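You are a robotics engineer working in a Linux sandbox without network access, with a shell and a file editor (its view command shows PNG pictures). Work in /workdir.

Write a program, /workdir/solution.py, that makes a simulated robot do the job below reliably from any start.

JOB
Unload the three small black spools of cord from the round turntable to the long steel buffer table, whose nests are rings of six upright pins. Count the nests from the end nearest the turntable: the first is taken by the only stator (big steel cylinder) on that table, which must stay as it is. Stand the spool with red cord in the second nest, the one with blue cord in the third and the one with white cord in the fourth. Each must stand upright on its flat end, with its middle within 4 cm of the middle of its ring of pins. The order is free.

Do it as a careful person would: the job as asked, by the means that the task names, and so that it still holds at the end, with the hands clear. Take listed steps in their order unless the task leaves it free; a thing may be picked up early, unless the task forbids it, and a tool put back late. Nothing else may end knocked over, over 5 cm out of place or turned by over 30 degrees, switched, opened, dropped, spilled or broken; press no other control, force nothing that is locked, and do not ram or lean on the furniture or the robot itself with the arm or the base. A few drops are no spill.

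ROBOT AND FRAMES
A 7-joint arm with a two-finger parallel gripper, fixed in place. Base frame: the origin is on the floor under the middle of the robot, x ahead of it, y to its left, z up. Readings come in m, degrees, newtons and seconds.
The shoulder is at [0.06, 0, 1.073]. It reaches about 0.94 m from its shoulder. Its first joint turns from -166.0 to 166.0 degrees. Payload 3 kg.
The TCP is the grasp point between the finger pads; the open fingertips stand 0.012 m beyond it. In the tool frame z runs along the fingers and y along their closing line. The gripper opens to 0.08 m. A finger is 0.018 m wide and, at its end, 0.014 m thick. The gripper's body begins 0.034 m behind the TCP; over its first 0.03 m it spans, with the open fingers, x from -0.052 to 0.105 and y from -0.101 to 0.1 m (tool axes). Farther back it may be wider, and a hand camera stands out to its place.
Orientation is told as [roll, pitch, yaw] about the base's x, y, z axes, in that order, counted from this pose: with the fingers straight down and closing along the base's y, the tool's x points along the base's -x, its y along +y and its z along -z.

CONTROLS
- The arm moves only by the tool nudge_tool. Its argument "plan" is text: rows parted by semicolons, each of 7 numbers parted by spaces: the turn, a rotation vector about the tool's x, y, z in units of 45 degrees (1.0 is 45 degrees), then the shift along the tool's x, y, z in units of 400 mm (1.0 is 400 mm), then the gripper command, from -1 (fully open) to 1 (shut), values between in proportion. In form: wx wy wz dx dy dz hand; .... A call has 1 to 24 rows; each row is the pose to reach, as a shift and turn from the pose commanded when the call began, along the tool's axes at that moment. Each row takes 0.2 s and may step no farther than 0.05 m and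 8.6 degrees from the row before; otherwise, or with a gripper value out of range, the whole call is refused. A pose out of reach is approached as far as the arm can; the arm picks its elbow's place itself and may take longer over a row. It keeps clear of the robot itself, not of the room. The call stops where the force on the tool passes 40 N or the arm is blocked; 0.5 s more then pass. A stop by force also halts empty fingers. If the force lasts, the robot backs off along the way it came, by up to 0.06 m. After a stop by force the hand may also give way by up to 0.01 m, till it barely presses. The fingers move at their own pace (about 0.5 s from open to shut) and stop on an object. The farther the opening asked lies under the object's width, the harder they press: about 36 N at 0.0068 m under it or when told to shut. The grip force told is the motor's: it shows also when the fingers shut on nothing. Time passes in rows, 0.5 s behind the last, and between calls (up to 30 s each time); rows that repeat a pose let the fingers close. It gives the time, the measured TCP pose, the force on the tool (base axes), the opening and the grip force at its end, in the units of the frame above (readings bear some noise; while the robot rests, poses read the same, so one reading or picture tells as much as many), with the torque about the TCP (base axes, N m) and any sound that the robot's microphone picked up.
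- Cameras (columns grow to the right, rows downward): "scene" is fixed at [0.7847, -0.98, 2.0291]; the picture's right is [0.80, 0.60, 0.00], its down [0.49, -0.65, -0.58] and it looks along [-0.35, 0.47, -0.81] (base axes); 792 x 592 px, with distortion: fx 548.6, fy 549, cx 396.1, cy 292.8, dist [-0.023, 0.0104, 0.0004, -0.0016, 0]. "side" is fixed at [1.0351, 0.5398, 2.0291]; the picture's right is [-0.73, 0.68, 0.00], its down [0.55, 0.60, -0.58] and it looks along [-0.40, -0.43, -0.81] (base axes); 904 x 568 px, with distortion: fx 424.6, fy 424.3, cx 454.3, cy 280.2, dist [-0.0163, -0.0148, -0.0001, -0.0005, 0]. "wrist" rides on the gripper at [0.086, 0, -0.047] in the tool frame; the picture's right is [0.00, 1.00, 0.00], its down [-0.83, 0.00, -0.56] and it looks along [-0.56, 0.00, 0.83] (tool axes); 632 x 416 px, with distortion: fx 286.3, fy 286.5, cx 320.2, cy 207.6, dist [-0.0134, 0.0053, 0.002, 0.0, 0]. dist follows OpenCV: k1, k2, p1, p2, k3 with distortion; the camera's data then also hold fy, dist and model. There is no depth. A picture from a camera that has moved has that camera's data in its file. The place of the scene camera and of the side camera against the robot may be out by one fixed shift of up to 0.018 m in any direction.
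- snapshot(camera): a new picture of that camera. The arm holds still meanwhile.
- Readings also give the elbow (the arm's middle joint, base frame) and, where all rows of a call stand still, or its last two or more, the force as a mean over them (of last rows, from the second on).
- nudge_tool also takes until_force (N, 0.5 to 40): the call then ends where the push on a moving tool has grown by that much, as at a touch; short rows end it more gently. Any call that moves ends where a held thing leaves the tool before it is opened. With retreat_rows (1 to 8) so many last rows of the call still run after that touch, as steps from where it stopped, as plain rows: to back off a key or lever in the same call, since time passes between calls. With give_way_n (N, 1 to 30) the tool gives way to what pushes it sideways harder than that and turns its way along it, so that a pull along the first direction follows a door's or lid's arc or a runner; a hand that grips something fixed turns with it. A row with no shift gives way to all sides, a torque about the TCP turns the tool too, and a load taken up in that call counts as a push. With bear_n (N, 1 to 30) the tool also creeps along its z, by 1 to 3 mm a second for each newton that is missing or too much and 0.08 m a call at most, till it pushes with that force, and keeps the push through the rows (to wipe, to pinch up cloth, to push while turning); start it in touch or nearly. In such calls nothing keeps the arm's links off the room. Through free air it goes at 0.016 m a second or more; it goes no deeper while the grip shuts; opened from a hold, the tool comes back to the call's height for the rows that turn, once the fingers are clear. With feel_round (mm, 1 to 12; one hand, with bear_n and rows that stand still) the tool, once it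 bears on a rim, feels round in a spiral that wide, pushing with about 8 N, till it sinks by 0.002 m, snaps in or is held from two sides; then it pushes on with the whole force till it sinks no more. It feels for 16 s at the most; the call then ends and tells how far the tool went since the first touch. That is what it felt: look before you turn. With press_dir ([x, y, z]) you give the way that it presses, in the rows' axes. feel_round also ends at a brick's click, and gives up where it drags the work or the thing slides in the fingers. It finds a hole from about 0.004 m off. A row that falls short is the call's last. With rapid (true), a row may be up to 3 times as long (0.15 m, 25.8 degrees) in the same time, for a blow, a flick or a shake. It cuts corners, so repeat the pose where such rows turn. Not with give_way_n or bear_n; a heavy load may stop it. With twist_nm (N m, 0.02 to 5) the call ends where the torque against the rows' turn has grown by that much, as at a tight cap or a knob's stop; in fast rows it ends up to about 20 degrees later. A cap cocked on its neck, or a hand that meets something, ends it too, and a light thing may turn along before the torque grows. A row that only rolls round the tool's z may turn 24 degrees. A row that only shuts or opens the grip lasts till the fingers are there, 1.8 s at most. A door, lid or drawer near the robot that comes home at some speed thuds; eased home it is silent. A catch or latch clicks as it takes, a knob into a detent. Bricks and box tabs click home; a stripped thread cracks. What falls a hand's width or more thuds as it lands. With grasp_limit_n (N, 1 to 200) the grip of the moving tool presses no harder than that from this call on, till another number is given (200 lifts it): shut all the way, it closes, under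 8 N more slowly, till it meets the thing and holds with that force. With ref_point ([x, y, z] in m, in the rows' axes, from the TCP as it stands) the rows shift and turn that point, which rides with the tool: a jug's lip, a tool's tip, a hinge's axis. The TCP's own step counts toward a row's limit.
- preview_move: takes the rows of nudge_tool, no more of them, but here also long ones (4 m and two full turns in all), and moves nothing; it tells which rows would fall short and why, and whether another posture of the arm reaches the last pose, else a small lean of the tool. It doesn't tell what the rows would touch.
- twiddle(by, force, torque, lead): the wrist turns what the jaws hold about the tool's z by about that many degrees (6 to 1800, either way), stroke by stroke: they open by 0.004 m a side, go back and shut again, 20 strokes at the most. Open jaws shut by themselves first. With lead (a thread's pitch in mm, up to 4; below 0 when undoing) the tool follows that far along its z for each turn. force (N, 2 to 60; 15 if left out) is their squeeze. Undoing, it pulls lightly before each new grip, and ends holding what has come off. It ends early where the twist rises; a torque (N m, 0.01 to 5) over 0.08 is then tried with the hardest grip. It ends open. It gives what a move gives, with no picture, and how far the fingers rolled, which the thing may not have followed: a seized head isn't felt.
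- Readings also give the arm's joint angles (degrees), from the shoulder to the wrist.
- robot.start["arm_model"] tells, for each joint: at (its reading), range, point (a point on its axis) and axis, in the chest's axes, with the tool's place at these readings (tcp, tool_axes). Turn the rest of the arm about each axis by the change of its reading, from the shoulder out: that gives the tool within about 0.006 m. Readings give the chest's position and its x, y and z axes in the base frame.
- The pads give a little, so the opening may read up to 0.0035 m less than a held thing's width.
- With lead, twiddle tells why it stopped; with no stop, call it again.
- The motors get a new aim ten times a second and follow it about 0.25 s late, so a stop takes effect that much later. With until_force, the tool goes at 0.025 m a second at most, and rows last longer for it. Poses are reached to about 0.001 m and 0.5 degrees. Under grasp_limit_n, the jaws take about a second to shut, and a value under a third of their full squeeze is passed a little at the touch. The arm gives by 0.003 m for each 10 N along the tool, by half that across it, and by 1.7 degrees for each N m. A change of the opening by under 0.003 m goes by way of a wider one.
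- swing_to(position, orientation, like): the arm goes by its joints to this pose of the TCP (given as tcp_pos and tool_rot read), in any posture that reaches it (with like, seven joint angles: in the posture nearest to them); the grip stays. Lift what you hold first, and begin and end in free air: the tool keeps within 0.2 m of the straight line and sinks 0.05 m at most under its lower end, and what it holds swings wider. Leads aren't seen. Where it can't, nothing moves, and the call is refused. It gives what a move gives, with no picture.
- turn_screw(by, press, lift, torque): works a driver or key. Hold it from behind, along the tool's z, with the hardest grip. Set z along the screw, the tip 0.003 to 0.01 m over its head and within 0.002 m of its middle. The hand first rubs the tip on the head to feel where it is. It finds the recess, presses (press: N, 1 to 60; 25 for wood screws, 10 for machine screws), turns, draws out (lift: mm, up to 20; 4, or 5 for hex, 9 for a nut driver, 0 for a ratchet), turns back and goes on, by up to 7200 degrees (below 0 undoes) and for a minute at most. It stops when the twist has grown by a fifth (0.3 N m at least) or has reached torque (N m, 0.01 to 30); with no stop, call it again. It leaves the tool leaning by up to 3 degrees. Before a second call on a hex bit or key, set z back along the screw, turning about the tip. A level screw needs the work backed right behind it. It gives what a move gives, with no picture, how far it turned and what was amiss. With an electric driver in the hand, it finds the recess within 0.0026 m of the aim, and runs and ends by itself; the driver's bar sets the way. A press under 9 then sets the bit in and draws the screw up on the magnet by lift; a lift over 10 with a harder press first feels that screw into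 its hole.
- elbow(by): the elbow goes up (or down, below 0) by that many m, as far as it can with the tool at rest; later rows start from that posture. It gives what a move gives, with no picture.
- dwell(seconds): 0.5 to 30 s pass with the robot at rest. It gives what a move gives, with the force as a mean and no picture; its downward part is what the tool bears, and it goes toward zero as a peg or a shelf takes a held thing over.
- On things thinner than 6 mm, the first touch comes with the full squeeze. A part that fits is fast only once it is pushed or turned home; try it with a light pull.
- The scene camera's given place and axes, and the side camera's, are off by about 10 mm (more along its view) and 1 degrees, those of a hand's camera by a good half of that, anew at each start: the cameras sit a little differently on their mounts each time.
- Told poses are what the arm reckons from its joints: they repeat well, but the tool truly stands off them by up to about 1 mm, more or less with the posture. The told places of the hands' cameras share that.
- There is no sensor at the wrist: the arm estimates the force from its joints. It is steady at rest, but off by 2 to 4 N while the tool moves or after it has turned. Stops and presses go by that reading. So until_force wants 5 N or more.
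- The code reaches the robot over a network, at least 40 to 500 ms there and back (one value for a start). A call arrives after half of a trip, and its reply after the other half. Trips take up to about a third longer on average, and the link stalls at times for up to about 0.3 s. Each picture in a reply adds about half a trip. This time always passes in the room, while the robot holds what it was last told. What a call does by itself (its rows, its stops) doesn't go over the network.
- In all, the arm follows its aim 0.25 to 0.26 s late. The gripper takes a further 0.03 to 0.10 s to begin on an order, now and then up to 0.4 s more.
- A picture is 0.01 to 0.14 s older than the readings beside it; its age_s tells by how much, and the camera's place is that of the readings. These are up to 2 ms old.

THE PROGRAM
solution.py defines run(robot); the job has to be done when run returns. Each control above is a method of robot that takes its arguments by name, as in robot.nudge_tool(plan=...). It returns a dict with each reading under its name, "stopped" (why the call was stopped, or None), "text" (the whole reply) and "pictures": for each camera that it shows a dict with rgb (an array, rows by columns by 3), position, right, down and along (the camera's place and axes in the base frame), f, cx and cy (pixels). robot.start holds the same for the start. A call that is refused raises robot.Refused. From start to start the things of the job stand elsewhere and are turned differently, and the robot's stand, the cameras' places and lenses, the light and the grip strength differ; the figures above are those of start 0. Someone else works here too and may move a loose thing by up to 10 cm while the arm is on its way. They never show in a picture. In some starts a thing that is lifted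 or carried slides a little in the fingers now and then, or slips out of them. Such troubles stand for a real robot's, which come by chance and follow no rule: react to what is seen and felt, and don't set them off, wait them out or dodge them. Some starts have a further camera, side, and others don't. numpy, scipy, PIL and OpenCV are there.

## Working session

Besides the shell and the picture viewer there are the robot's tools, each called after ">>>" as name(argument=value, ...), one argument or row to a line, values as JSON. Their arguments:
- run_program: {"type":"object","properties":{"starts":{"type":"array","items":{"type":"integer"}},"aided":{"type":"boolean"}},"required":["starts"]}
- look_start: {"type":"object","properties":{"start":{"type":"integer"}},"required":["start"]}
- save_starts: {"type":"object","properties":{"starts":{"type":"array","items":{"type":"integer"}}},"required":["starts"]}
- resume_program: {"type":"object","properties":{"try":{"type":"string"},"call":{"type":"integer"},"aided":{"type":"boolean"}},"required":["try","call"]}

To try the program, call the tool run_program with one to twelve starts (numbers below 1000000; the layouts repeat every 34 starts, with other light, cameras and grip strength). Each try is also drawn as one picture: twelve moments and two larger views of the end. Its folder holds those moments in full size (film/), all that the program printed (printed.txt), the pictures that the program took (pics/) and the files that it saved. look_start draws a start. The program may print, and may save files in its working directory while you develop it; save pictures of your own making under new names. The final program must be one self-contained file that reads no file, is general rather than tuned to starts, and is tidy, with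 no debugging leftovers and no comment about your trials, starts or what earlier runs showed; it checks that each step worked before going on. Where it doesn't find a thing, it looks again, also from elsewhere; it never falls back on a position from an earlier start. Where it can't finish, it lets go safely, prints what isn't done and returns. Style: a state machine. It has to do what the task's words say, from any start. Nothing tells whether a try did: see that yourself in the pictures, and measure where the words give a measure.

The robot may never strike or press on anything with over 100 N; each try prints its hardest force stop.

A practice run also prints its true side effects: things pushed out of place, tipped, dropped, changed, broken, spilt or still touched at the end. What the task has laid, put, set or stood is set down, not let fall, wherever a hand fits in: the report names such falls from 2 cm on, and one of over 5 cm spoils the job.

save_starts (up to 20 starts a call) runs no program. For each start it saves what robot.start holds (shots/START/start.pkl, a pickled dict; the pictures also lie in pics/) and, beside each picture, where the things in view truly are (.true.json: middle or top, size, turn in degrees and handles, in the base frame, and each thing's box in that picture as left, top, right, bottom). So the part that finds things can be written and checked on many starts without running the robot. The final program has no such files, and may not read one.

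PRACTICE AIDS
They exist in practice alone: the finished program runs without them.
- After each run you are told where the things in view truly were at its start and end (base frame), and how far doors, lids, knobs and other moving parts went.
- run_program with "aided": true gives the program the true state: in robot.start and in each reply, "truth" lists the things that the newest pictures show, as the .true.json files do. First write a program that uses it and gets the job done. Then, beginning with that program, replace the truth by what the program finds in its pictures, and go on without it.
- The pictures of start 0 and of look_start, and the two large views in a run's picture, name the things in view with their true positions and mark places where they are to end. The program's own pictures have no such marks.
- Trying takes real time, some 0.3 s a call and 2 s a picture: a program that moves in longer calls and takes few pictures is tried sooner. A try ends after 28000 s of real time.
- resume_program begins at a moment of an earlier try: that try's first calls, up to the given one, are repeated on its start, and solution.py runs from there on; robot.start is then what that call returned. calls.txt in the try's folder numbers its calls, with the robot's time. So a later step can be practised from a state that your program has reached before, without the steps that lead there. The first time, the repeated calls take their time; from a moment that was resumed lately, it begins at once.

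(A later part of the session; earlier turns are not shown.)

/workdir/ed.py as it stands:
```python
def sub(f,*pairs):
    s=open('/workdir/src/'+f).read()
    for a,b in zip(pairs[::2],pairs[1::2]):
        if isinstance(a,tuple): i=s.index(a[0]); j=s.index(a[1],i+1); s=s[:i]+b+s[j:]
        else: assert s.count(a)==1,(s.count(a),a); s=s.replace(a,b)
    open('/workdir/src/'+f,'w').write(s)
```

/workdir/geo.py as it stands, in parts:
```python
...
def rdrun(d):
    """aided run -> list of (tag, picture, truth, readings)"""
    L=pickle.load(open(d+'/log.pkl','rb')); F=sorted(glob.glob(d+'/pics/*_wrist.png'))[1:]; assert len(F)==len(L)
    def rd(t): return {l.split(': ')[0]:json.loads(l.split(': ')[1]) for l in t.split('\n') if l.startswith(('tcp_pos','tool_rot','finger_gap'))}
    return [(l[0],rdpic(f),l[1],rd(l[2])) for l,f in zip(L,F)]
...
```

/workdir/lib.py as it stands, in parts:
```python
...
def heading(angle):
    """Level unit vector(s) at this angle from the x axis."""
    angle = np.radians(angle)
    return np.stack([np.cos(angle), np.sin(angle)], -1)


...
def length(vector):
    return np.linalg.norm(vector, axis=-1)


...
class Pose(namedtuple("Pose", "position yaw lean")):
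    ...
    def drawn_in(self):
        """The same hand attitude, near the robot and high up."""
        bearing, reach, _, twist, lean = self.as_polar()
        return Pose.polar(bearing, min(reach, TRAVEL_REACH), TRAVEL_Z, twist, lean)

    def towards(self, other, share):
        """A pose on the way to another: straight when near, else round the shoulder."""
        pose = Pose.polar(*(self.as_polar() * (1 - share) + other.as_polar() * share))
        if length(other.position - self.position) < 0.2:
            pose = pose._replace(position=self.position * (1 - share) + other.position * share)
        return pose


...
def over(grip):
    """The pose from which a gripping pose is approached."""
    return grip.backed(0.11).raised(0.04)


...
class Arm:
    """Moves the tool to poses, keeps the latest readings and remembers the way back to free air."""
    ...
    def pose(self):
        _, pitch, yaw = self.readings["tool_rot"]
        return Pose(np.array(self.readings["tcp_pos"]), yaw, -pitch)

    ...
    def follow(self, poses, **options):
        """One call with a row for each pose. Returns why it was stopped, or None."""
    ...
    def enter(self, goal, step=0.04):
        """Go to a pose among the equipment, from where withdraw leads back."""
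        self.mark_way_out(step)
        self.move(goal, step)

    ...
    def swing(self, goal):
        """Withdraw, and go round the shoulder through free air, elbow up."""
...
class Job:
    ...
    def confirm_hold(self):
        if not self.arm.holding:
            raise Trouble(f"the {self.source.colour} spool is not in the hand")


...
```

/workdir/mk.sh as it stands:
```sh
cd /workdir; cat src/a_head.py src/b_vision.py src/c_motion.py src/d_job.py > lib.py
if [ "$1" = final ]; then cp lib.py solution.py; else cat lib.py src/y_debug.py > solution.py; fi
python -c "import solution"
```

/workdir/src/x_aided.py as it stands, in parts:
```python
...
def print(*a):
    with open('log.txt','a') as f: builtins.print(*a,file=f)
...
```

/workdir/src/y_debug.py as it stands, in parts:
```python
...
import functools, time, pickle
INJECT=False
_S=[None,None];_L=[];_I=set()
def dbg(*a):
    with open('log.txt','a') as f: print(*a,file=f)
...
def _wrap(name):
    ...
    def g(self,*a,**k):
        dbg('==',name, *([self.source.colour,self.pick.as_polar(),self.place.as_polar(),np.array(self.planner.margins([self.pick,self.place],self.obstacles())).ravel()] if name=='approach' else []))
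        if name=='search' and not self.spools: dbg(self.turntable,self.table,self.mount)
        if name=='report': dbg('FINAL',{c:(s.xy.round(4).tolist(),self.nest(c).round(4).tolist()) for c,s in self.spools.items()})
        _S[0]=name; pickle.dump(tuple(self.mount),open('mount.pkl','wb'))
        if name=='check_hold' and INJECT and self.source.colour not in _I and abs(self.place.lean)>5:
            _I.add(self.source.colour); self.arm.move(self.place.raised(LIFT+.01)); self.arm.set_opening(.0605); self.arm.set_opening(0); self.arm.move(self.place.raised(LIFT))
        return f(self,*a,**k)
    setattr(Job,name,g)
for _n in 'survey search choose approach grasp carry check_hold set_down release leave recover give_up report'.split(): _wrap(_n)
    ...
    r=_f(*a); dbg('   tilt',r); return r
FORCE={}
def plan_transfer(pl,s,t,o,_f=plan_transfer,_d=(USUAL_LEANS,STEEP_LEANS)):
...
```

View /workdir/runs/013_start80/film.png

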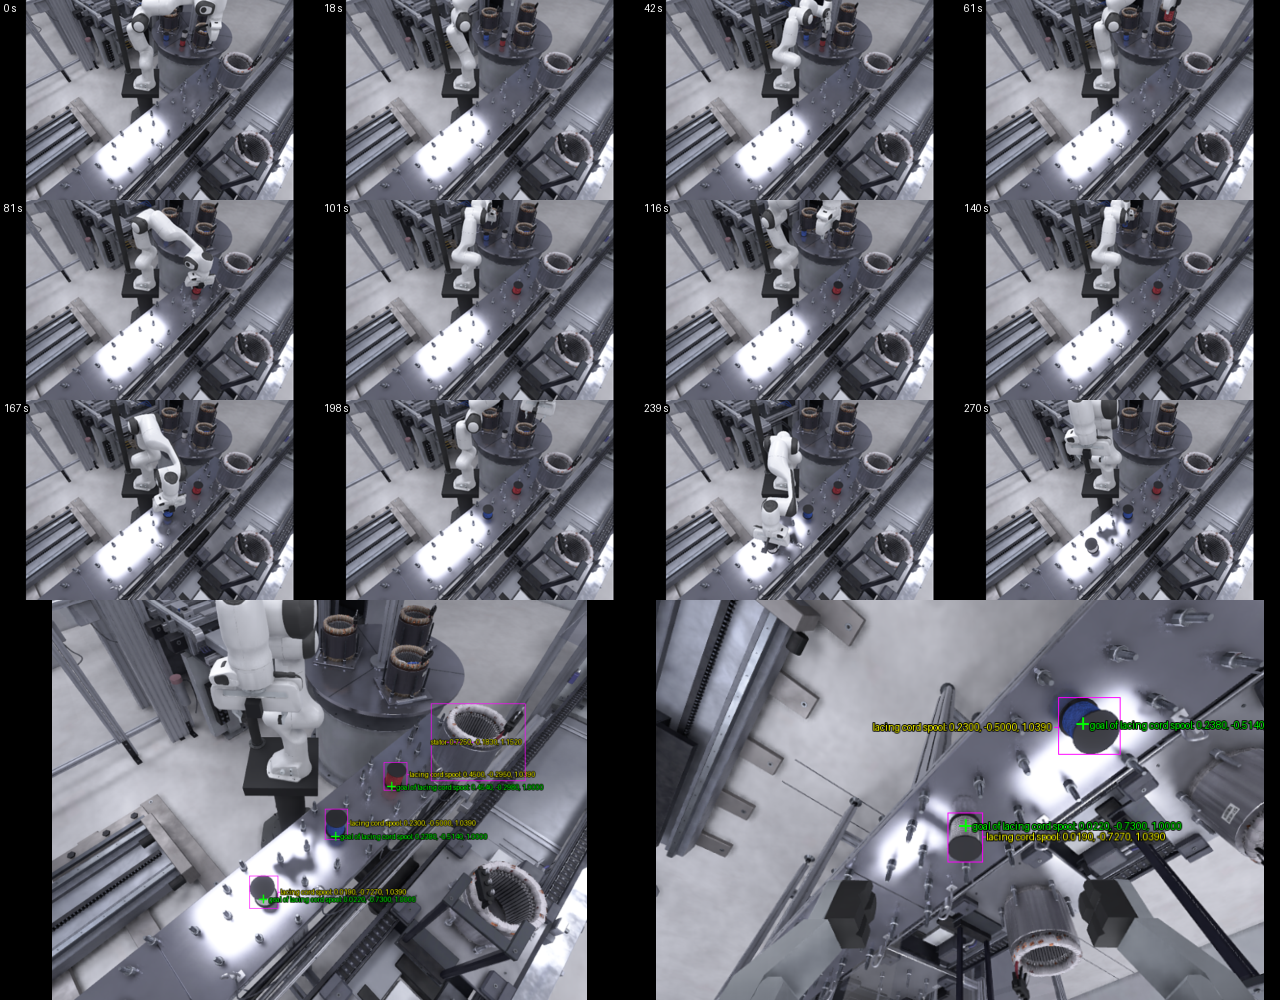

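>>> run_program(
  starts=[92,93,94,95,96,97,98,99,100,101,1024,1028],
)

```text
start 92: the program ran to its end; ended at 258 s after 135 calls; force stops 0; side effects: none; picture: runs/014_start92/film.png
truly, at the start (base frame, m): lacing cord spool middle [0.474, 0.519, 0.839], turned -83.0 degrees; buffer table second nest top [0.525, -0.369, 1.0], turned 45.0 degrees; lacing cord spool middle [0.27, 0.511, 0.839], turned 82.0 degrees; buffer table third nest top [0.309, -0.585, 1.0], turned 45.0 degrees; lacing cord spool middle [0.494, 0.663, 0.839], turned 9.0 degrees; buffer table fourth nest top [0.093, -0.8, 1.0], turned 45.0 degrees; stator middle [0.666, -0.181, 1.152], turned -81.0 degrees
truly, at the end (base frame, m): lacing cord spool middle [0.522, -0.364, 1.039], turned -53.0 degrees; buffer table second nest top [0.525, -0.369, 1.0], turned 45.0 degrees; lacing cord spool middle [0.307, -0.582, 1.039], turned -59.0 degrees; buffer table third nest top [0.309, -0.585, 1.0], turned 45.0 degrees; lacing cord spool middle [0.091, -0.795, 1.039], turned -166.0 degrees; buffer table fourth nest top [0.093, -0.8, 1.0], turned 45.0 degrees; stator middle [0.666, -0.181, 1.152], turned -81.0 degrees
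truly, parts that move: rotary table turns from 0 (shut) to 360 (open) degrees: 0 at the start, 0 to 0 on the way, 0 at the end
The blue spool is not where it was seen; looking again.
Done: all three spools stand in their nests.

start 93: the program ran to its end; ended at 210 s after 119 calls; force stops 0; side effects: spool tipped; spool on the floor; picture: runs/014_start93/film.png
truly, at the start (base frame, m): lacing cord spool middle [0.48, 0.638, 0.839], turned 138.0 degrees; buffer table second nest top [0.489, -0.263, 1.0], turned 45.0 degrees; lacing cord spool middle [0.236, 0.74, 0.839], turned 143.0 degrees; buffer table third nest top [0.274, -0.479, 1.0], turned 45.0 degrees; lacing cord spool middle [0.51, 0.74, 0.839], turned -34.0 degrees; buffer table fourth nest top [0.058, -0.694, 1.0], turned 45.0 degrees; stator middle [0.622, 0.007, 1.152], turned 177.0 degrees
truly, at the end (base frame, m): lacing cord spool middle [0.489, -0.268, 1.039], turned 37.0 degrees; buffer table second nest top [0.489, -0.263, 1.0], turned 45.0 degrees; lacing cord spool middle [0.274, -0.475, 1.039], turned -14.0 degrees; buffer table third nest top [0.274, -0.479, 1.0], turned 45.0 degrees; lacing cord spool middle [0.592, -0.032, 0.035], turned -173.0 degrees; buffer table fourth nest top [0.058, -0.694, 1.0], turned 45.0 degrees; stator middle [0.622, 0.007, 1.152], turned 177.0 degrees
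truly, parts that move: rotary table turns from 0 (shut) to 360 (open) degrees: 0 at the start, 0 to 0 on the way, 0 at the end
carry: stopped in row 15: the held thing left the tool; the commanded pose is now the measured one
No further spool is in sight and in reach.
Not done: the white spool was not seen standing in nest 4.

start 94: the program ran to its end; ended at 235 s after 127 calls; force stops 0; side effects: none; picture: runs/014_start94/film.png
truly, at the start (base frame, m): lacing cord spool middle [0.443, 0.461, 0.839], turned -126.0 degrees; buffer table second nest top [0.454, -0.369, 1.0], turned 45.0 degrees; lacing cord spool middle [0.255, 0.502, 0.839], turned -105.0 degrees; buffer table third nest top [0.238, -0.585, 1.0], turned 45.0 degrees; lacing cord spool middle [0.377, 0.592, 0.839], turned 48.0 degrees; buffer table fourth nest top [0.023, -0.8, 1.0], turned 45.0 degrees; stator middle [0.656, -0.071, 1.152], turned 88.0 degrees
truly, at the end (base frame, m): lacing cord spool middle [0.454, -0.363, 1.039], turned -159.0 degrees; buffer table second nest top [0.454, -0.369, 1.0], turned 45.0 degrees; lacing cord spool middle [0.24, -0.58, 1.039], turned 163.0 degrees; buffer table third nest top [0.238, -0.585, 1.0], turned 45.0 degrees; lacing cord spool middle [0.026, -0.797, 1.039], turned -116.0 degrees; buffer table fourth nest top [0.023, -0.8, 1.0], turned 45.0 degrees; stator middle [0.656, -0.071, 1.152], turned 88.0 degrees
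truly, parts that move: rotary table turns from 0 (shut) to 360 (open) degrees: 0 at the start, 0 to 0 on the way, 0 at the end
The blue spool is not where it was seen; looking again.
Done: all three spools stand in their nests.

start 95: the program ran to its end; ended at 228 s after 108 calls; force stops 0; side effects: none; picture: runs/014_start95/film.png
truly, at the start (base frame, m): lacing cord spool middle [0.456, 0.586, 0.839], turned -69.0 degrees; buffer table second nest top [0.419, -0.192, 1.0], turned 45.0 degrees; lacing cord spool middle [0.133, 0.851, 0.839], turned 113.0 degrees; buffer table third nest top [0.203, -0.408, 1.0], turned 45.0 degrees; lacing cord spool middle [0.379, 0.816, 0.839], turned 80.0 degrees; buffer table fourth nest top [-0.013, -0.624, 1.0], turned 45.0 degrees; stator middle [0.637, 0.018, 1.152], turned 16.0 degrees
truly, at the end (base frame, m): lacing cord spool middle [0.423, -0.191, 1.039], turned 162.0 degrees; buffer table second nest top [0.419, -0.192, 1.0], turned 45.0 degrees; lacing cord spool middle [0.206, -0.404, 1.039], turned -103.0 degrees; buffer table third nest top [0.203, -0.408, 1.0], turned 45.0 degrees; lacing cord spool middle [-0.01, -0.62, 1.039], turned -96.0 degrees; buffer table fourth nest top [-0.013, -0.624, 1.0], turned 45.0 degrees; stator middle [0.637, 0.018, 1.152], turned 16.0 degrees
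truly, parts that move: rotary table turns from 0 (shut) to 360 (open) degrees: 0 at the start, 0 to 0 on the way, -0 at the end
Done: all three spools stand in their nests.

start 96: the program ran to its end; ended at 245 s after 108 calls; force stops 0; side effects: none; picture: runs/014_start96/film.png
truly, at the start (base frame, m): lacing cord spool middle [0.392, 0.671, 0.839], turned 69.0 degrees; buffer table second nest top [0.454, -0.228, 1.0], turned 45.0 degrees; lacing cord spool middle [0.173, 0.726, 0.839], turned 71.0 degrees; buffer table third nest top [0.238, -0.443, 1.0], turned 45.0 degrees; lacing cord spool middle [0.446, 0.8, 0.839], turned -61.0 degrees; buffer table fourth nest top [0.023, -0.659, 1.0], turned 45.0 degrees; stator middle [0.747, 0.08, 1.152], turned 62.0 degrees
truly, at the end (base frame, m): lacing cord spool middle [0.455, -0.224, 1.039], turned 6.0 degrees; buffer table second nest top [0.454, -0.228, 1.0], turned 45.0 degrees; lacing cord spool middle [0.239, -0.439, 1.039], turned -93.0 degrees; buffer table third nest top [0.238, -0.443, 1.0], turned 45.0 degrees; lacing cord spool middle [0.023, -0.654, 1.039], turned 122.0 degrees; buffer table fourth nest top [0.023, -0.659, 1.0], turned 45.0 degrees; stator middle [0.747, 0.08, 1.152], turned 62.0 degrees
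truly, parts that move: rotary table turns from 0 (shut) to 360 (open) degrees: 0 at the start, 0 to 0 on the way, 0 at the end
Done: all three spools stand in their nests.

start 97: the program ran to its end; ended at 267 s after 117 calls; force stops 0; side effects: none; picture: runs/014_start97/film.png
truly, at the start (base frame, m): lacing cord spool middle [0.418, 0.596, 0.839], turned 74.0 degrees; buffer table second nest top [0.454, -0.298, 1.0], turned 45.0 degrees; lacing cord spool middle [0.208, 0.588, 0.839], turned 178.0 degrees; buffer table third nest top [0.238, -0.514, 1.0], turned 45.0 degrees; lacing cord spool middle [0.474, 0.718, 0.839], turned -113.0 degrees; buffer table fourth nest top [0.023, -0.73, 1.0], turned 45.0 degrees; stator middle [0.572, -0.009, 1.152], turned -156.0 degrees
truly, at the end (base frame, m): lacing cord spool middle [0.454, -0.295, 1.039], turned -22.0 degrees; lacing cord spool middle [0.239, -0.511, 1.039], turned 16.0 degrees; buffer table third nest top [0.238, -0.514, 1.0], turned 45.0 degrees; lacing cord spool middle [0.023, -0.726, 1.039], turned 135.0 degrees; buffer table fourth nest top [0.023, -0.73, 1.0], turned 45.0 degrees; stator middle [0.572, -0.009, 1.152], turned -156.0 degrees
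truly, parts that move: rotary table turns from 0 (shut) to 360 (open) degrees: 0 at the start, 0 to 0 on the way, -0 at the end
Done: all three spools stand in their nests.

start 98: the program ran to its end; ended at 256 s after 110 calls; force stops 0; side effects: none; picture: runs/014_start98/film.png
truly, at the start (base frame, m): lacing cord spool middle [0.406, 0.66, 0.839], turned -5.0 degrees; buffer table second nest top [0.454, -0.228, 1.0], turned 45.0 degrees; lacing cord spool middle [0.182, 0.773, 0.839], turned 128.0 degrees; buffer table third nest top [0.238, -0.443, 1.0], turned 45.0 degrees; lacing cord spool middle [0.376, 0.781, 0.839], turned -39.0 degrees; buffer table fourth nest top [0.023, -0.659, 1.0], turned 45.0 degrees; stator middle [0.587, -0.039, 1.152], turned 78.0 degrees
truly, at the end (base frame, m): lacing cord spool middle [0.455, -0.22, 1.039], turned 8.0 degrees; buffer table second nest top [0.454, -0.228, 1.0], turned 45.0 degrees; lacing cord spool middle [0.239, -0.439, 1.039], turned -11.0 degrees; buffer table third nest top [0.238, -0.443, 1.0], turned 45.0 degrees; lacing cord spool middle [0.024, -0.655, 1.039], turned 149.0 degrees; buffer table fourth nest top [0.023, -0.659, 1.0], turned 45.0 degrees; stator middle [0.587, -0.039, 1.152], turned 78.0 degrees
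truly, parts that move: rotary table turns from 0 (shut) to 360 (open) degrees: 0 at the start, 0 to 0 on the way, 0 at the end
Done: all three spools stand in their nests.

start 99: the program ran to its end; ended at 254 s after 134 calls; force stops 0; side effects: none; picture: runs/014_start99/film.png
truly, at the start (base frame, m): lacing cord spool middle [0.489, 0.345, 0.839], turned 76.0 degrees; buffer table second nest top [0.454, -0.369, 1.0], turned 45.0 degrees; lacing cord spool middle [0.194, 0.583, 0.839], turned -70.0 degrees; buffer table third nest top [0.238, -0.585, 1.0], turned 45.0 degrees; lacing cord spool middle [0.46, 0.688, 0.839], turned 17.0 degrees; buffer table fourth nest top [0.023, -0.8, 1.0], turned 45.0 degrees; stator middle [0.588, -0.084, 1.152], turned 43.0 degrees
truly, at the end (base frame, m): lacing cord spool middle [0.451, -0.363, 1.039], turned 9.0 degrees; buffer table second nest top [0.454, -0.369, 1.0], turned 45.0 degrees; lacing cord spool middle [0.235, -0.58, 1.039], turned -175.0 degrees; buffer table third nest top [0.238, -0.585, 1.0], turned 45.0 degrees; lacing cord spool middle [0.021, -0.796, 1.039], turned -155.0 degrees; buffer table fourth nest top [0.023, -0.8, 1.0], turned 45.0 degrees; stator middle [0.588, -0.084, 1.152], turned 43.0 degrees
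truly, parts that move: rotary table turns from 0 (shut) to 360 (open) degrees: 0 at the start, 0 to 0 on the way, 0 at the end
Done: all three spools stand in their nests.

start 100: the program ran to its end; ended at 233 s after 106 calls; force stops 0; side effects: none; picture: runs/014_start100/film.png
truly, at the start (base frame, m): lacing cord spool middle [0.438, 0.607, 0.839], turned -136.0 degrees; buffer table second nest top [0.454, -0.228, 1.0], turned 45.0 degrees; lacing cord spool middle [0.24, 0.682, 0.839], turned 149.0 degrees; buffer table third nest top [0.238, -0.443, 1.0], turned 45.0 degrees; lacing cord spool middle [0.399, 0.761, 0.839], turned 57.0 degrees; buffer table fourth nest top [0.023, -0.659, 1.0], turned 45.0 degrees; stator middle [0.669, -0.012, 1.152], turned 33.0 degrees
truly, at the end (base frame, m): lacing cord spool middle [0.454, -0.224, 1.039], turned 167.0 degrees; buffer table second nest top [0.454, -0.228, 1.0], turned 45.0 degrees; lacing cord spool middle [0.238, -0.439, 1.039], turned -9.0 degrees; buffer table third nest top [0.238, -0.443, 1.0], turned 45.0 degrees; lacing cord spool middle [0.022, -0.656, 1.039], turned -123.0 degrees; buffer table fourth nest top [0.023, -0.659, 1.0], turned 45.0 degrees; stator middle [0.669, -0.012, 1.152], turned 33.0 degrees
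truly, parts that move: rotary table turns from 0 (shut) to 360 (open) degrees: 0 at the start, 0 to 0 on the way, -0 at the end
Done: all three spools stand in their nests.

start 101: the program ran to its end; ended at 200 s after 106 calls; force stops 0; side effects: none; picture: runs/014_start101/film.png
truly, at the start (base frame, m): lacing cord spool middle [0.485, 0.496, 0.839], turned 176.0 degrees; buffer table second nest top [0.454, -0.228, 1.0], turned 45.0 degrees; lacing cord spool middle [0.186, 0.738, 0.839], turned -11.0 degrees; buffer table third nest top [0.238, -0.443, 1.0], turned 45.0 degrees; lacing cord spool middle [0.4, 0.762, 0.839], turned 121.0 degrees; buffer table fourth nest top [0.023, -0.659, 1.0], turned 45.0 degrees; stator middle [0.722, -0.114, 1.152], turned 179.0 degrees
truly, at the end (base frame, m): lacing cord spool middle [0.455, -0.222, 1.039], turned 112.0 degrees; buffer table second nest top [0.454, -0.228, 1.0], turned 45.0 degrees; lacing cord spool middle [0.24, -0.438, 1.039], turned -174.0 degrees; buffer table third nest top [0.238, -0.443, 1.0], turned 45.0 degrees; lacing cord spool middle [0.026, -0.655, 1.039], turned -49.0 degrees; buffer table fourth nest top [0.023, -0.659, 1.0], turned 45.0 degrees; stator middle [0.722, -0.114, 1.152], turned 179.0 degrees
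truly, parts that move: rotary table turns from 0 (shut) to 360 (open) degrees: 0 at the start, 0 to 0 on the way, 0 at the end
Done: all three spools stand in their nests.

start 1024: the program ran to its end; ended at 229 s after 118 calls; force stops 0; side effects: none; picture: runs/014_start1024/film.png
truly, at the start (base frame, m): lacing cord spool middle [0.502, 0.488, 0.839], turned 45.0 degrees; buffer table second nest top [0.525, -0.369, 1.0], turned 45.0 degrees; lacing cord spool middle [0.401, 0.549, 0.839], turned -160.0 degrees; buffer table third nest top [0.309, -0.585, 1.0], turned 45.0 degrees; lacing cord spool middle [0.617, 0.667, 0.839], turned -136.0 degrees; buffer table fourth nest top [0.093, -0.8, 1.0], turned 45.0 degrees; stator middle [0.726, -0.065, 1.152], turned -118.0 degrees
truly, at the end (base frame, m): lacing cord spool middle [0.522, -0.363, 1.039], turned -111.0 degrees; buffer table second nest top [0.525, -0.369, 1.0], turned 45.0 degrees; lacing cord spool middle [0.308, -0.58, 1.039], turned 60.0 degrees; buffer table third nest top [0.309, -0.585, 1.0], turned 45.0 degrees; lacing cord spool middle [0.096, -0.798, 1.039], turned 87.0 degrees; buffer table fourth nest top [0.093, -0.8, 1.0], turned 45.0 degrees; stator middle [0.726, -0.065, 1.152], turned -118.0 degrees
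truly, parts that move: rotary table turns from 0 (shut) to 360 (open) degrees: 0 at the start, 0 to 0 on the way, -0 at the end
The red spool is not where it was seen; looking again.
Done: all three spools stand in their nests.

start 1028: the program ran to its end; ended at 271 s after 146 calls; force stops 0; side effects: none; picture: runs/014_start1028/film.png
truly, at the start (base frame, m): lacing cord spool middle [0.429, 0.686, 0.839], turned 135.0 degrees; buffer table second nest top [0.454, -0.228, 1.0], turned 45.0 degrees; lacing cord spool middle [0.151, 0.793, 0.839], turned -78.0 degrees; buffer table third nest top [0.238, -0.443, 1.0], turned 45.0 degrees; lacing cord spool middle [0.478, 0.803, 0.839], turned 162.0 degrees; buffer table fourth nest top [0.022, -0.659, 1.0], turned 45.0 degrees; stator middle [0.632, -0.078, 1.152], turned -101.0 degrees
truly, at the end (base frame, m): lacing cord spool middle [0.455, -0.223, 1.039], turned 75.0 degrees; buffer table second nest top [0.454, -0.228, 1.0], turned 45.0 degrees; lacing cord spool middle [0.242, -0.437, 1.039], turned 67.0 degrees; buffer table third nest top [0.238, -0.443, 1.0], turned 45.0 degrees; lacing cord spool middle [0.027, -0.65, 1.039], turned -5.0 degrees; buffer table fourth nest top [0.022, -0.659, 1.0], turned 45.0 degrees; stator middle [0.632, -0.078, 1.152], turned -101.0 degrees
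truly, parts that move: rotary table turns from 0 (shut) to 360 (open) degrees: 0 at the start, 0 to 0 on the way, -0 at the end
The blue spool has tilted in the fingers by 15 degrees.
Done: all three spools stand in their nests.
```

```bash
cd /workdir && python ana.py 'runs/014*'; grep -n "approach white" -A26 runs/014_start93/log.txt | cut -c1-260; python -c "
import geo,cv2,numpy as np
R=geo.rdrun('runs/014_start93')
k=[i for i,r in enumerate(R) if r[0]=='approach'][-1]; print(k)
ims=[R[i][1]['rgb'][...,::-1] for i in (k-2,k-1,k,k+1)]
cv2.imwrite('v/a.png',np.vstack([np.hstack(ims[:2]),np.hstack(ims[2:])]))
"; ls runs/014_start93/film
```

```text
014_start92 r L10 r40/16 b L0 r41/28 a:q0.36 b L0 r41/28 w L-20 r27/29
014_start93 r L10 r23/24 b L0 r41/28 w L-40 r33/25 RECOVER GIVE_UP
014_start94 r L0 r25/28 b L0 r41/28 a:q0.4 b L0 r41/28 w L-20 r43/30
014_start95 r L10 r11/19 b L-40 r33/24 ref w L-30 r36/25
014_start96 r L0 r38/28 b L0 r41/29 w L-40 r30/24 ref
014_start97 r L0 r31/28 b L0 r41/28 w L-20 r27/30
014_start98 r L10 r28/21 tilt-4 b L-20 r34/29 ref w L-20 r27/30
014_start99 r L0 r34/28 b L0 r41/28 w L-20 r25/30
014_start100 r L0 r25/28 b L0 r41/29 w L-20 r40/30
014_start101 r L0 r29/28 b L0 r41/29 w L-20 r39/30
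014_start1024 r L0 r27/29 a:q0.39 r L0 r21/29 b L0 r41/28 w L-45 r3/22 ref
014_start1028 r L-20 r27/25 b L-20 r33/29 tilt15 w L-45 r25/23
108:== approach white [ 58.9207   0.8615   0.862  139.8035 -40.    ] [-89.8483   0.6877   1.062  139.7539 -40.    ] [ 0.0335  0.025   0.0234  0.1796 34.2364 64.0611]
109-   73 nudge 135.4 [0.2485, -0.4191, 1.4221] [-0.2, -0.1, -80.5] F [0.8, 0.7, -1.3] gap 0.0799 0.1 [-57.4, -4.8, -7.5, 70.2, -1.0, 114.5, 15.2]  
110-   74 swing 138.2 [0.5195, -0.0139, 1.4222] [-0.2, 20.1, 58.9] F [4.3, 1.4, -7.8] gap 0.0799 0.1 [2.4, 5.0, 5.9, 57.6, -20.6, 128.5, -62.0]  
111-   75 swing 140.8 [0.2747, 0.4065, 1.4217] [0.3, 40.2, -161.0] F [7.5, -0.1, -6.8] gap 0.0799 0.1 [72.5, -26.6, 1.6, 105.4, -32.3, 77.9, -124.5]  
112-   76 nudge 144.6 [0.436, 0.7159, 0.9866] [-0.3, 39.8, -161.5] F [8.4, 0.3, -6.8] gap 0.0799 0.2 [68.1, 41.4, -3.3, 79.0, -43.7, 39.1, -102.8]  
113-   77 snapshot # 20
114-   found [(None, [0.5098, 0.7409], 0.91)]
115-   78 nudge 146.1 [0.4689, 0.7271, 0.9304] [-0.3, 39.8, -161.5] F [6.0, -0.5, -6.7] gap 0.0799 0.0 [65.9, 51.0, -3.6, 70.8, -43.7, 36.7, -103.4]  
116-   79 snapshot # 21
117-   found [(None, [0.51, 0.7404], 0.98)]
118-   80 nudge 147.4 [0.4842, 0.7322, 0.9022] [0.1, 40.2, -161.7] F [7.3, 1.2, -7.7] gap 0.0799 0.1 [65.2, 56.5, -4.0, 65.3, -43.6, 36.6, -103.5]  
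119-   81 snapshot # 22
120-   found [(None, [0.5098, 0.7407], 1.0)]
121-   82 nudge 150.4 [0.5049, 0.739, 0.8616] [0.2, 40.2, -161.7] F [0.1, -0.5, 1.0] gap 0.0799 0.0 [63.6, 65.3, -3.6, 55.6, -42.6, 36.7, -105.5]  
122-== grasp
123-   83 nudge 151.9 [0.5057, 0.7389, 0.8619] [0.2, 40.2, -161.7] F [-0.4, -0.5, 1.3] gap 0.0572 22.2 [63.6, 65.3, -3.6, 55.5, -42.6, 36.7, -105.5]  
124-   84 nudge 153.3 [0.5051, 0.739, 0.8961] [-0.3, 39.9, -162.0] F [0.2, -0.9, -0.1] gap 0.0572 22.0 [63.1, 61.4, -2.4, 57.6, -41.9, 38.2, -107.2]  
125-== carry
126-   85 nudge 155.1 [0.4364, 0.7165, 0.9869] [0.1, 39.8, -161.6] F [0.0, -0.6, -1.8] gap 0.0572 21.7 [67.2, 41.6, -2.0, 78.4, -44.7, 40.2, -102.3]  
127-   86 nudge 158.5 [0.3001, 0.454, 1.3554] [-0.1, 40.1, -161.1] F [-2.0, -3.2, 1.6] gap 0.0 17.4 [71.2, -21.1, 0.6, 110.4, -33.5, 67.6, -120.5] stopped in row 15: the held thing left the tool; the commanded pose is ['heard: thud']
128-== recover
129-   87 nudge 160.3 [0.3007, 0.4565, 1.3541] [0.1, 39.9, -160.9] F [-0.1, -0.7, -0.5] gap 0.0799 0.0 [71.2, -20.9, 0.6, 110.3, -33.3, 67.7, -120.6]  ['heard: thud, thud']
130-   88 nudge 161.7 [0.2745, 0.4062, 1.4215] [0.0, 40.1, -160.9] F [-0.4, -0.2, -0.9] gap 0.0799 0.1 [71.3, -26.9, 2.2, 105.7, -31.4, 77.3, -125.1]  
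131-== search
132-   89 swing 165.3 [0.3008, 0.3916, 1.422] [-0.1, -0.3, 58.3] F [-2.7, -0.1, 1.9] gap 0.0799 0.1 [55.4, -4.9, 2.8, 70.6, 0.2, 114.1, -0.1]  
133-   90 snapshot # 23
134-   found []
22
00_0s.png
01_12s.png
02_39s.png
03_53s.png
04_72s.png
05_83s.png
06_104s.png
07_118s.png
08_145s.png
09_162s.png
10_196s.png
11_210s.png
```

View /workdir/v/a.png

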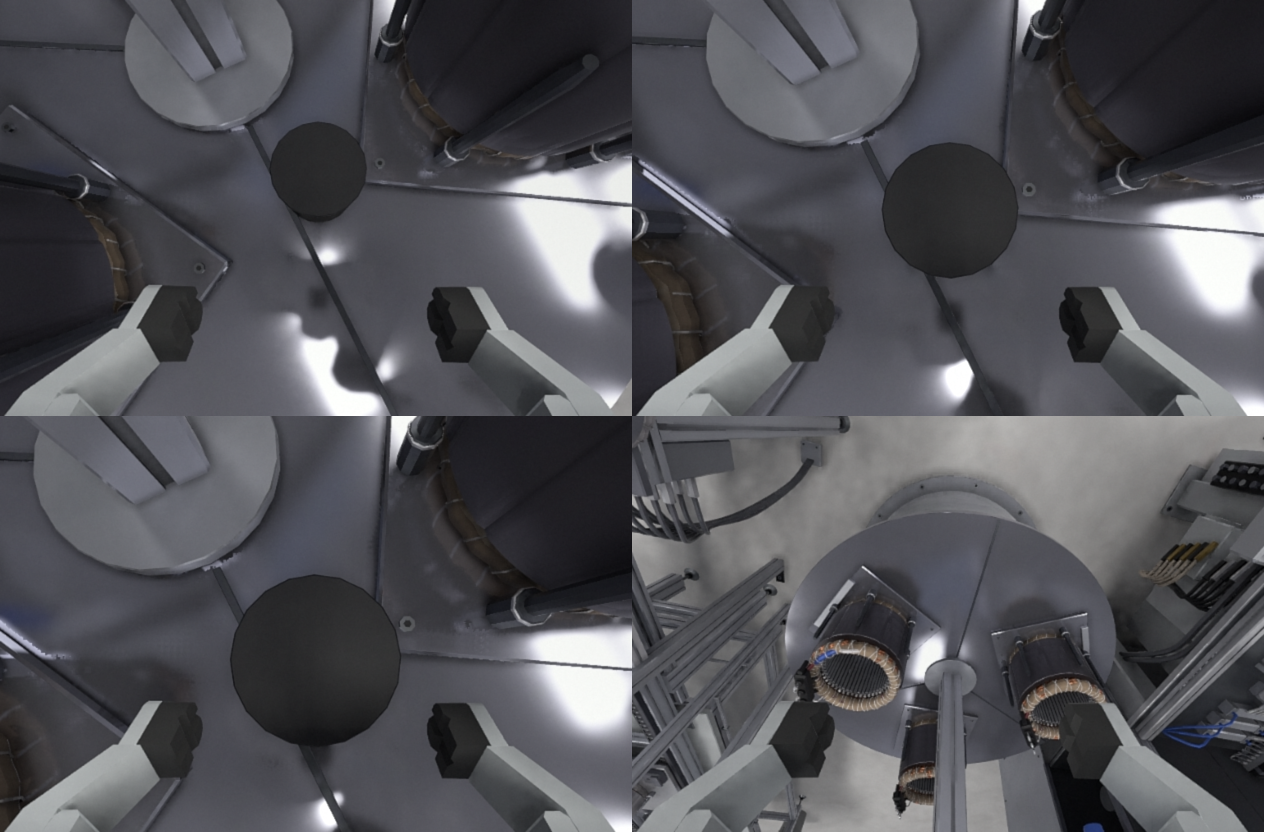

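```bash
cd /workdir && grep -A2 "== grasp" runs/012_start69/log.txt | cut -c1-120 | head -8; sed -n 80,92p runs/014_start93/calls.txt | cut -c1-200; cat src/z_exp.py exp.sh
```

```text
== grasp
   36 nudge 63.0 [0.3817, 0.4827, 0.8538] [0.2, 0.1, 56.3] F [-1.9, -0.3, -0.5] gap 0.0 33.4 [54.6, 24.1, 1.7, 120.9, -0
== recover
--
== grasp
   60 nudge 104.2 [0.336, 0.4304, 0.8543] [0.3, 0.0, 102.3] F [-1.0, 0.1, -1.6] gap 0.0576 44.1 [55.4, 15.5, 1.8, 135.2,
   61 nudge 105.7 [0.3356, 0.4299, 0.8881] [-0.4, -0.2, 102.3] F [-2.0, 1.3, -2.1] gap 0.0576 43.8 [55.3, 10.7, 2.0, 135
--
80 147.4 s nudge_tool
81 147.5 s snapshot
82 150.4 s nudge_tool
83 151.9 s nudge_tool
84 153.3 s nudge_tool
85 155.1 s nudge_tool
86 158.5 s nudge_tool
87 160.3 s nudge_tool
88 161.7 s nudge_tool
89 165.3 s swing_to
90 165.4 s snapshot
91 168.1 s swing_to
92 170.1 s swing_to
def run(robot):
    pl=Planner(robot.start) if 'arm_model' in robot.start else None; arm=Arm(robot,pl); arm.opening=0; o=arm.pose
    def say(t):
        r=arm.readings; s=min([x for x in r['truth'] if 'spool' in x['name']],key=lambda x:length(np.array(x['centre'])-r['tcp_pos'])); e=(np.array(s['centre'])-o.position)*1e3; h=(arm.pose.position-o.position)*1e3; A=heading([o.yaw,o.yaw+90])
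        print(t,'gap %.1f'%(arm.gap*1e3),'hand',(A@h[:2]).round(),h[2].round(),'spool',(A@e[:2]).round(),s['centre'][2],s['tilt'],r['ft_force'],bool(r['stopped']))
    arm.set_opening(0); say('0')
    EXP
exp () 
{ 
    python - "$1" <<'E'
import sys
open('/workdir/solution.py','w').write(open('/workdir/lib.py').read()+open('/workdir/src/z_exp.py').read().replace('EXP',sys.argv[1]))
E

}
```

```bash
cd /workdir && cat lib.py > solution.py && cat >> solution.py <<'E'
def run(robot):
    arm=Arm(robot,None); arm.opening=0; o=arm.pose; g=o.drawn_in()
    for k in range(1,19):
        arm.follow([o.towards(g,k/18)])
        r=arm.readings; S=[x for x in r['truth'] if 'spool' in x['name']]
        s=min(S,key=lambda x:length(np.array(x['centre'])-r['tcp_pos'])); e=(np.array(s['centre'])-arm.pose.position)*1e3; A=heading([o.yaw,o.yaw+90])
        print(r['time_s'],r['tcp_pos'][2],'gap %.1f'%(arm.gap*1e3),r['grasp_force'],(A@e[:2]).round(),e[2].round(),s['tilt'],bool(r['stopped']))
        if arm.gap<.01: break
E
```

```text
(no output)
```

>>> resume_program(
  try="014_start93",
  call=85,
  aided=true,
)

```text
start 93: the program ran to its end; ended at 161 s after 6 calls; force stops 0; side effects: spool tipped; picture: runs/015_start93/film.png
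truly, at the start (base frame, m): lacing cord spool middle [0.48, 0.638, 0.839], turned 138.0 degrees; buffer table second nest top [0.489, -0.263, 1.0], turned 45.0 degrees; lacing cord spool middle [0.236, 0.74, 0.839], turned 143.0 degrees; buffer table third nest top [0.274, -0.479, 1.0], turned 45.0 degrees; lacing cord spool middle [0.51, 0.74, 0.839], turned -34.0 degrees; buffer table fourth nest top [0.058, -0.694, 1.0], turned 45.0 degrees; stator middle [0.622, 0.007, 1.152], turned 177.0 degrees
truly, at the end (base frame, m): lacing cord spool middle [0.489, -0.268, 1.039], turned 37.0 degrees; buffer table second nest top [0.489, -0.263, 1.0], turned 45.0 degrees; lacing cord spool middle [0.274, -0.475, 1.039], turned -14.0 degrees; buffer table third nest top [0.274, -0.479, 1.0], turned 45.0 degrees; lacing cord spool middle [0.412, 0.637, 0.835], turned -69.0 degrees; buffer table fourth nest top [0.058, -0.694, 1.0], turned 45.0 degrees; stator middle [0.622, 0.007, 1.152], turned 177.0 degrees; short-lead varnished stator middle [0.69, 0.607, 0.948], turned -129.0 degrees; short-lead varnished stator middle [0.322, 0.962, 0.948], turned -100.0 degrees
truly, parts that move: rotary table turns from 0 (shut) to 360 (open) degrees: 0 at the start, 0 to 0 on the way, 0 at the end
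156.0 1.012 gap 57.2 22.4 [-2.  1.] -25.0 5 False
156.9 1.0345 gap 57.2 22.7 [-2.  1.] -24.0 5 False
157.7 1.0586 gap 57.2 22.0 [-2.  0.] -26.0 6 False
158.4 1.0837 gap 57.2 21.6 [-2.  0.] -26.0 6 False
159.2 1.1069 gap 57.6 0.1 [-7.  1.] -27.0 15 False
160.6 1.1335 gap 0.0 16.5 [-36. -12.] -298.0 90 True
```

```bash
cd /workdir && sh mk.sh && python ana.py 'runs/00[4-8]*' | grep -E "SLIDE|RECOV" | cut -c1-220; python - <<'E'
import glob
for d in sorted(glob.glob('runs/0*/log.txt')):
    st=None
    for l in open(d):
        if l.startswith('=='): st=l.split()[1]
        elif ' gap ' in l and st in('grasp','carry','set_down'):
            w=l.split(' gap ')[1].split()
            if float(w[1])<12: print(d[5:17],st,l[:125].strip())
E
```

```text
008_start25/ carry 105 nudge 188.5 [0.063, -0.6822, 1.0941] [-0.1, 35.0, 50.0] F [-2.2, 1.3, -3.3] gap 0.0576 0.1 [-75.0, 12.0, -12.3, 108.4,
014_start102 carry 94 nudge 170.2 [0.2509, -0.4012, 1.2002] [0.2, 19.9, 71.9] F [0.1, 0.8, -2.1] gap 0.0576 0.1 [-56.6, -29.1, -2.0, 132.9, -Traceback (most recent call last):
  File "/workdir/ana.py", line 3, in <module>
    L=open(d+'/log.txt').read().split('\n'); out=[]; st=None; ref=None; last=None; q=[]
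      ~~~~^^^^^^^^^^^^^^
FileNotFoundError: [Errno 2] No such file or directory: 'runs/004_start0/log.txt'
```

```bash
cd /workdir && python ana.py 'runs/00[5-8]*' | grep -E "SLIDE|RECOV" | cut -c1-220; grep -B9 -A8 "105 nudge 188.5" runs/008_start25/log.txt | cut -c1-125;  grep -B8 -A12 "94 nudge 170.2" runs/014_start1028/log.txt | cut -c1-125
```

```text
006_start3 r L0 r41/29 l:q[] b L0 r41/25 l:q[] w L-35 r27/24 ref SLIDE3,t3@z0.99
006_start10 r L0 r41/27 SLIDE13,t0@z1.08 l:q[] b L-10 r31/32 SLIDE12,t3@z1.08 l:q[] w L-30 r38/25 a:q[] w L-30 r37/25 a:q[] w L-30 r38/25 a:q[] w L-30 r38/25 a:q[] w L-30 r38/25 a:q[] w L-30 r38/25 a:q[] w L-30 r38/25 a:
006_start11 r L0 r41/27 SLIDE13,t0@z1.08 l:q[] b L0 r41/27 l:q[] w L-20 r37/27 SLIDE12,t20@z1.42 RECOVER RECOVER RECOVER SLIDE3,t22@z1.42 RECOVER RECOVER RECOVER SLIDE0,t18@z1.00 GIVE_UP
007_start0 r L10 r26/9 a:q[] r L-10 r40/20 l:q[] b L-10 r41/26 RECOVER w L-45 r26/17 ref a:q0.55 a:q0.52
007_start2 r L10 r12/19 b L0 r41/27 l:q[] w L-30 r22/25 ref ref RECOVER w L-10 r28/29 l:q[]
007_start10 r L0 r41/27 l:q[] b L-10 r31/32 SLIDE12,t6@z1.00 RECOVER ref RECOVER ref RECOVER ref RECOVER ref RECOVER ref RECOVER ref GIVE_UP
007_start11 r L0 r41/27 l:q[] b L0 r41/27 l:q[] w L-20 r36/27 SLIDE7,t13@z0.89
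008_start18 r L0 r23/26 SLIDE15,t0@z0.89 l:q[] b L20 r43/15 SLIDE9,t5@z0.89 l:q[] w L-20 r43/27 SLIDE8,t10@z1.00 tilt10 SLIDE0,t0@z1.42 l:q[]
008_start19 r L10 r13/17 l:q0.69 b L-10 r41/31 SLIDE12,t5@z1.09 tilt5 b L-10 r24/31 SLIDE12,t6@z1.20 tilt6 w L20 r26/14 SLIDE9,t1@z0.89 l:q[]
008_start20 r L0 r34/27 SLIDE13,t0@z1.42 l:q[] b L0 r41/27 SLIDE13,t0@z1.00 l:q[] w L-30 r20/25 SLIDE6,t2@z1.42
008_start22 r L0 r37/27 l:q[] b L0 r41/27 l:q[] w L-30 r19/24 SLIDE5,t2@z1.42
008_start25 r L10 r27/23 SLIDE12,t7@z1.42 SLIDE0,t3@z1.09 b L0 r41/26 a:q[] b L0 r37/26 SLIDE13,t0@z1.42 l:q[] w L-35 r36/26 SLIDE3,t4@z1.09
008_start27 r L20 r21/12 a:q0.61 SLIDE10,t4@z1.09 tilt-3 l:q[] b L-40 r35/24 ref a:q0.57 w L-30 r43/24 a:q0.63 SLIDE5,t0@z1.42
        T [([0.45, 0.72, 0.969], 1)]
   101 nudge 178.2 [0.278, 0.4042, 1.4211] [-0.1, 35.1, -161.5] F [-2.1, 0.8, -4.6] gap 0.0572 33.9 [70.1, -24.8, 2.0, 102.1,
        T [([0.282, 0.406, 1.4], 1)]
   102 swing 181.0 [0.5093, -0.0969, 1.4224] [-0.1, 34.9, 124.0] F [-1.7, 0.2, -5.8] gap 0.0572 33.5 [0.0, -24.4, -0.5, 101.2
        T [([0.512, -0.101, 1.401], 1)]
   103 swing 184.0 [0.0919, -0.4589, 1.4224] [-0.3, 35.1, 49.9] F [-3.3, -0.3, -4.5] gap 0.0572 34.1 [-72.5, -24.4, -1.3, 101
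        T [([0.089, -0.463, 1.401], 1)]
   104 nudge 186.5 [0.1036, -0.6336, 1.1893] [0.4, 35.1, 49.9] F [-2.5, 1.0, -5.2] gap 0.0572 33.7 [-72.1, 0.7, -8.5, 108.6, 
        T [([0.1, -0.638, 1.168], 0)]
   105 nudge 188.5 [0.063, -0.6822, 1.0941] [-0.1, 35.0, 50.0] F [-2.2, 1.3, -3.3] gap 0.0576 0.1 [-75.0, 12.0, -12.3, 108.4,
        T [([0.061, -0.685, 1.07], 4)]
== check_hold
   106 snapshot # 28
   tilt 0.0
== set_down
   107 nudge 193.5 [0.0639, -0.6827, 1.065] [-0.1, 35.4, 50.0] F [1.3, 0.9, -1.3] gap 0.0572 33.5 [-77.4, 13.8, -10.0, 110.0,
        T [([0.062, -0.686, 1.041], 3)]
   108 nudge 195.3 [0.064, -0.6825, 1.0652] [0.0, 35.1, 50.1] F [-0.3, -1.6, 0.4] gap 0.0572 34.0 [-77.5, 13.8, -9.9, 109.9, 
   89 swing 160.4 [0.5067, 0.0715, 1.4224] [0.0, 20.1, 173.2] F [-1.1, 1.7, -0.4] gap 0.0572 33.6 [13.2, -22.0, -0.8, 95.0, -
   90 swing 163.1 [0.2508, -0.4019, 1.4216] [-0.2, 20.0, 72.2] F [-1.6, -0.1, -1.9] gap 0.0572 34.3 [-56.3, -19.8, -0.8, 91.8
   91 nudge 165.2 [0.2506, -0.4016, 1.2003] [0.3, 19.9, 72.4] F [-0.9, -0.6, -2.3] gap 0.0572 34.1 [-55.6, -29.1, -3.0, 132.8
   92 nudge 167.2 [0.2397, -0.4386, 1.0916] [-0.2, 20.0, 72.2] F [-0.4, 0.8, -2.5] gap 0.0572 33.6 [-58.5, -20.6, -5.5, 141.7
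== check_hold
   93 snapshot # 28
   tilt 14.991135166114098
== carry
   94 nudge 170.2 [0.2509, -0.4012, 1.2002] [0.2, 19.9, 71.9] F [0.1, 0.8, -2.1] gap 0.0576 0.1 [-56.6, -29.1, -2.0, 132.9, -
   95 nudge 172.2 [0.2508, -0.4017, 1.421] [-0.1, 20.0, 72.3] F [-0.1, -0.2, -2.5] gap 0.0572 34.2 [-55.3, -19.8, -1.4, 91.9,
   96 swing 173.4 [0.2402, -0.4236, 1.422] [-0.1, 5.0, 72.0] F [0.1, 0.2, -2.0] gap 0.0572 34.0 [-64.9, -8.1, -0.3, 75.3, -3.
   97 nudge 175.4 [0.2414, -0.4292, 1.2036] [0.0, 4.9, 72.6] F [0.5, 1.0, -2.2] gap 0.0572 34.0 [-64.5, -19.6, -1.1, 120.8, -
   98 nudge 177.4 [0.2385, -0.439, 1.0892] [0.3, 5.3, 72.0] F [-0.5, 0.7, -2.3] gap 0.0572 33.9 [-63.4, -15.5, -3.1, 133.8, -
== check_hold
   99 snapshot # 29
   tilt 0.7280102309295764
== set_down
   100 nudge 180.5 [0.2396, -0.4396, 1.0723] [-0.3, 5.0, 72.0] F [-0.6, -0.2, 1.4] gap 0.0572 34.2 [-63.0, -14.5, -3.7, 135.4
   101 nudge 181.9 [0.2397, -0.4393, 1.0723] [-0.1, 5.2, 72.1] F [-0.2, 0.0, 0.2] gap 0.0572 33.9 [-62.9, -14.5, -3.7, 135.4,
== release
   102 nudge 183.5 [0.2397, -0.4393, 1.0719] [-0.1, 5.1, 72.1] F [0.1, -0.9, -2.3] gap 0.0645 0.6 [-62.9, -14.4, -3.6, 135.4,
```

```bash
cd /workdir && python - <<'E'
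from ed import sub
sub('y_debug.py',"        return f(self,*a,**k)\n","""        if name=='carry' and STRESS and self.source.colour not in _I:
            _I.add(self.source.colour)
            for _ in range(STRESS):
                for p in (self.place,self.pick): self.arm.swing(over(p).drawn_in()); self.confirm_hold(); self.arm.enter(over(p))
        return f(self,*a,**k)
""","INJECT=False\n","INJECT=False\nSTRESS=2\n","FORCE={}","FORCE={'red':-20,'blue':-10}")
E
sh mk.sh
```

```text
(no output)
```

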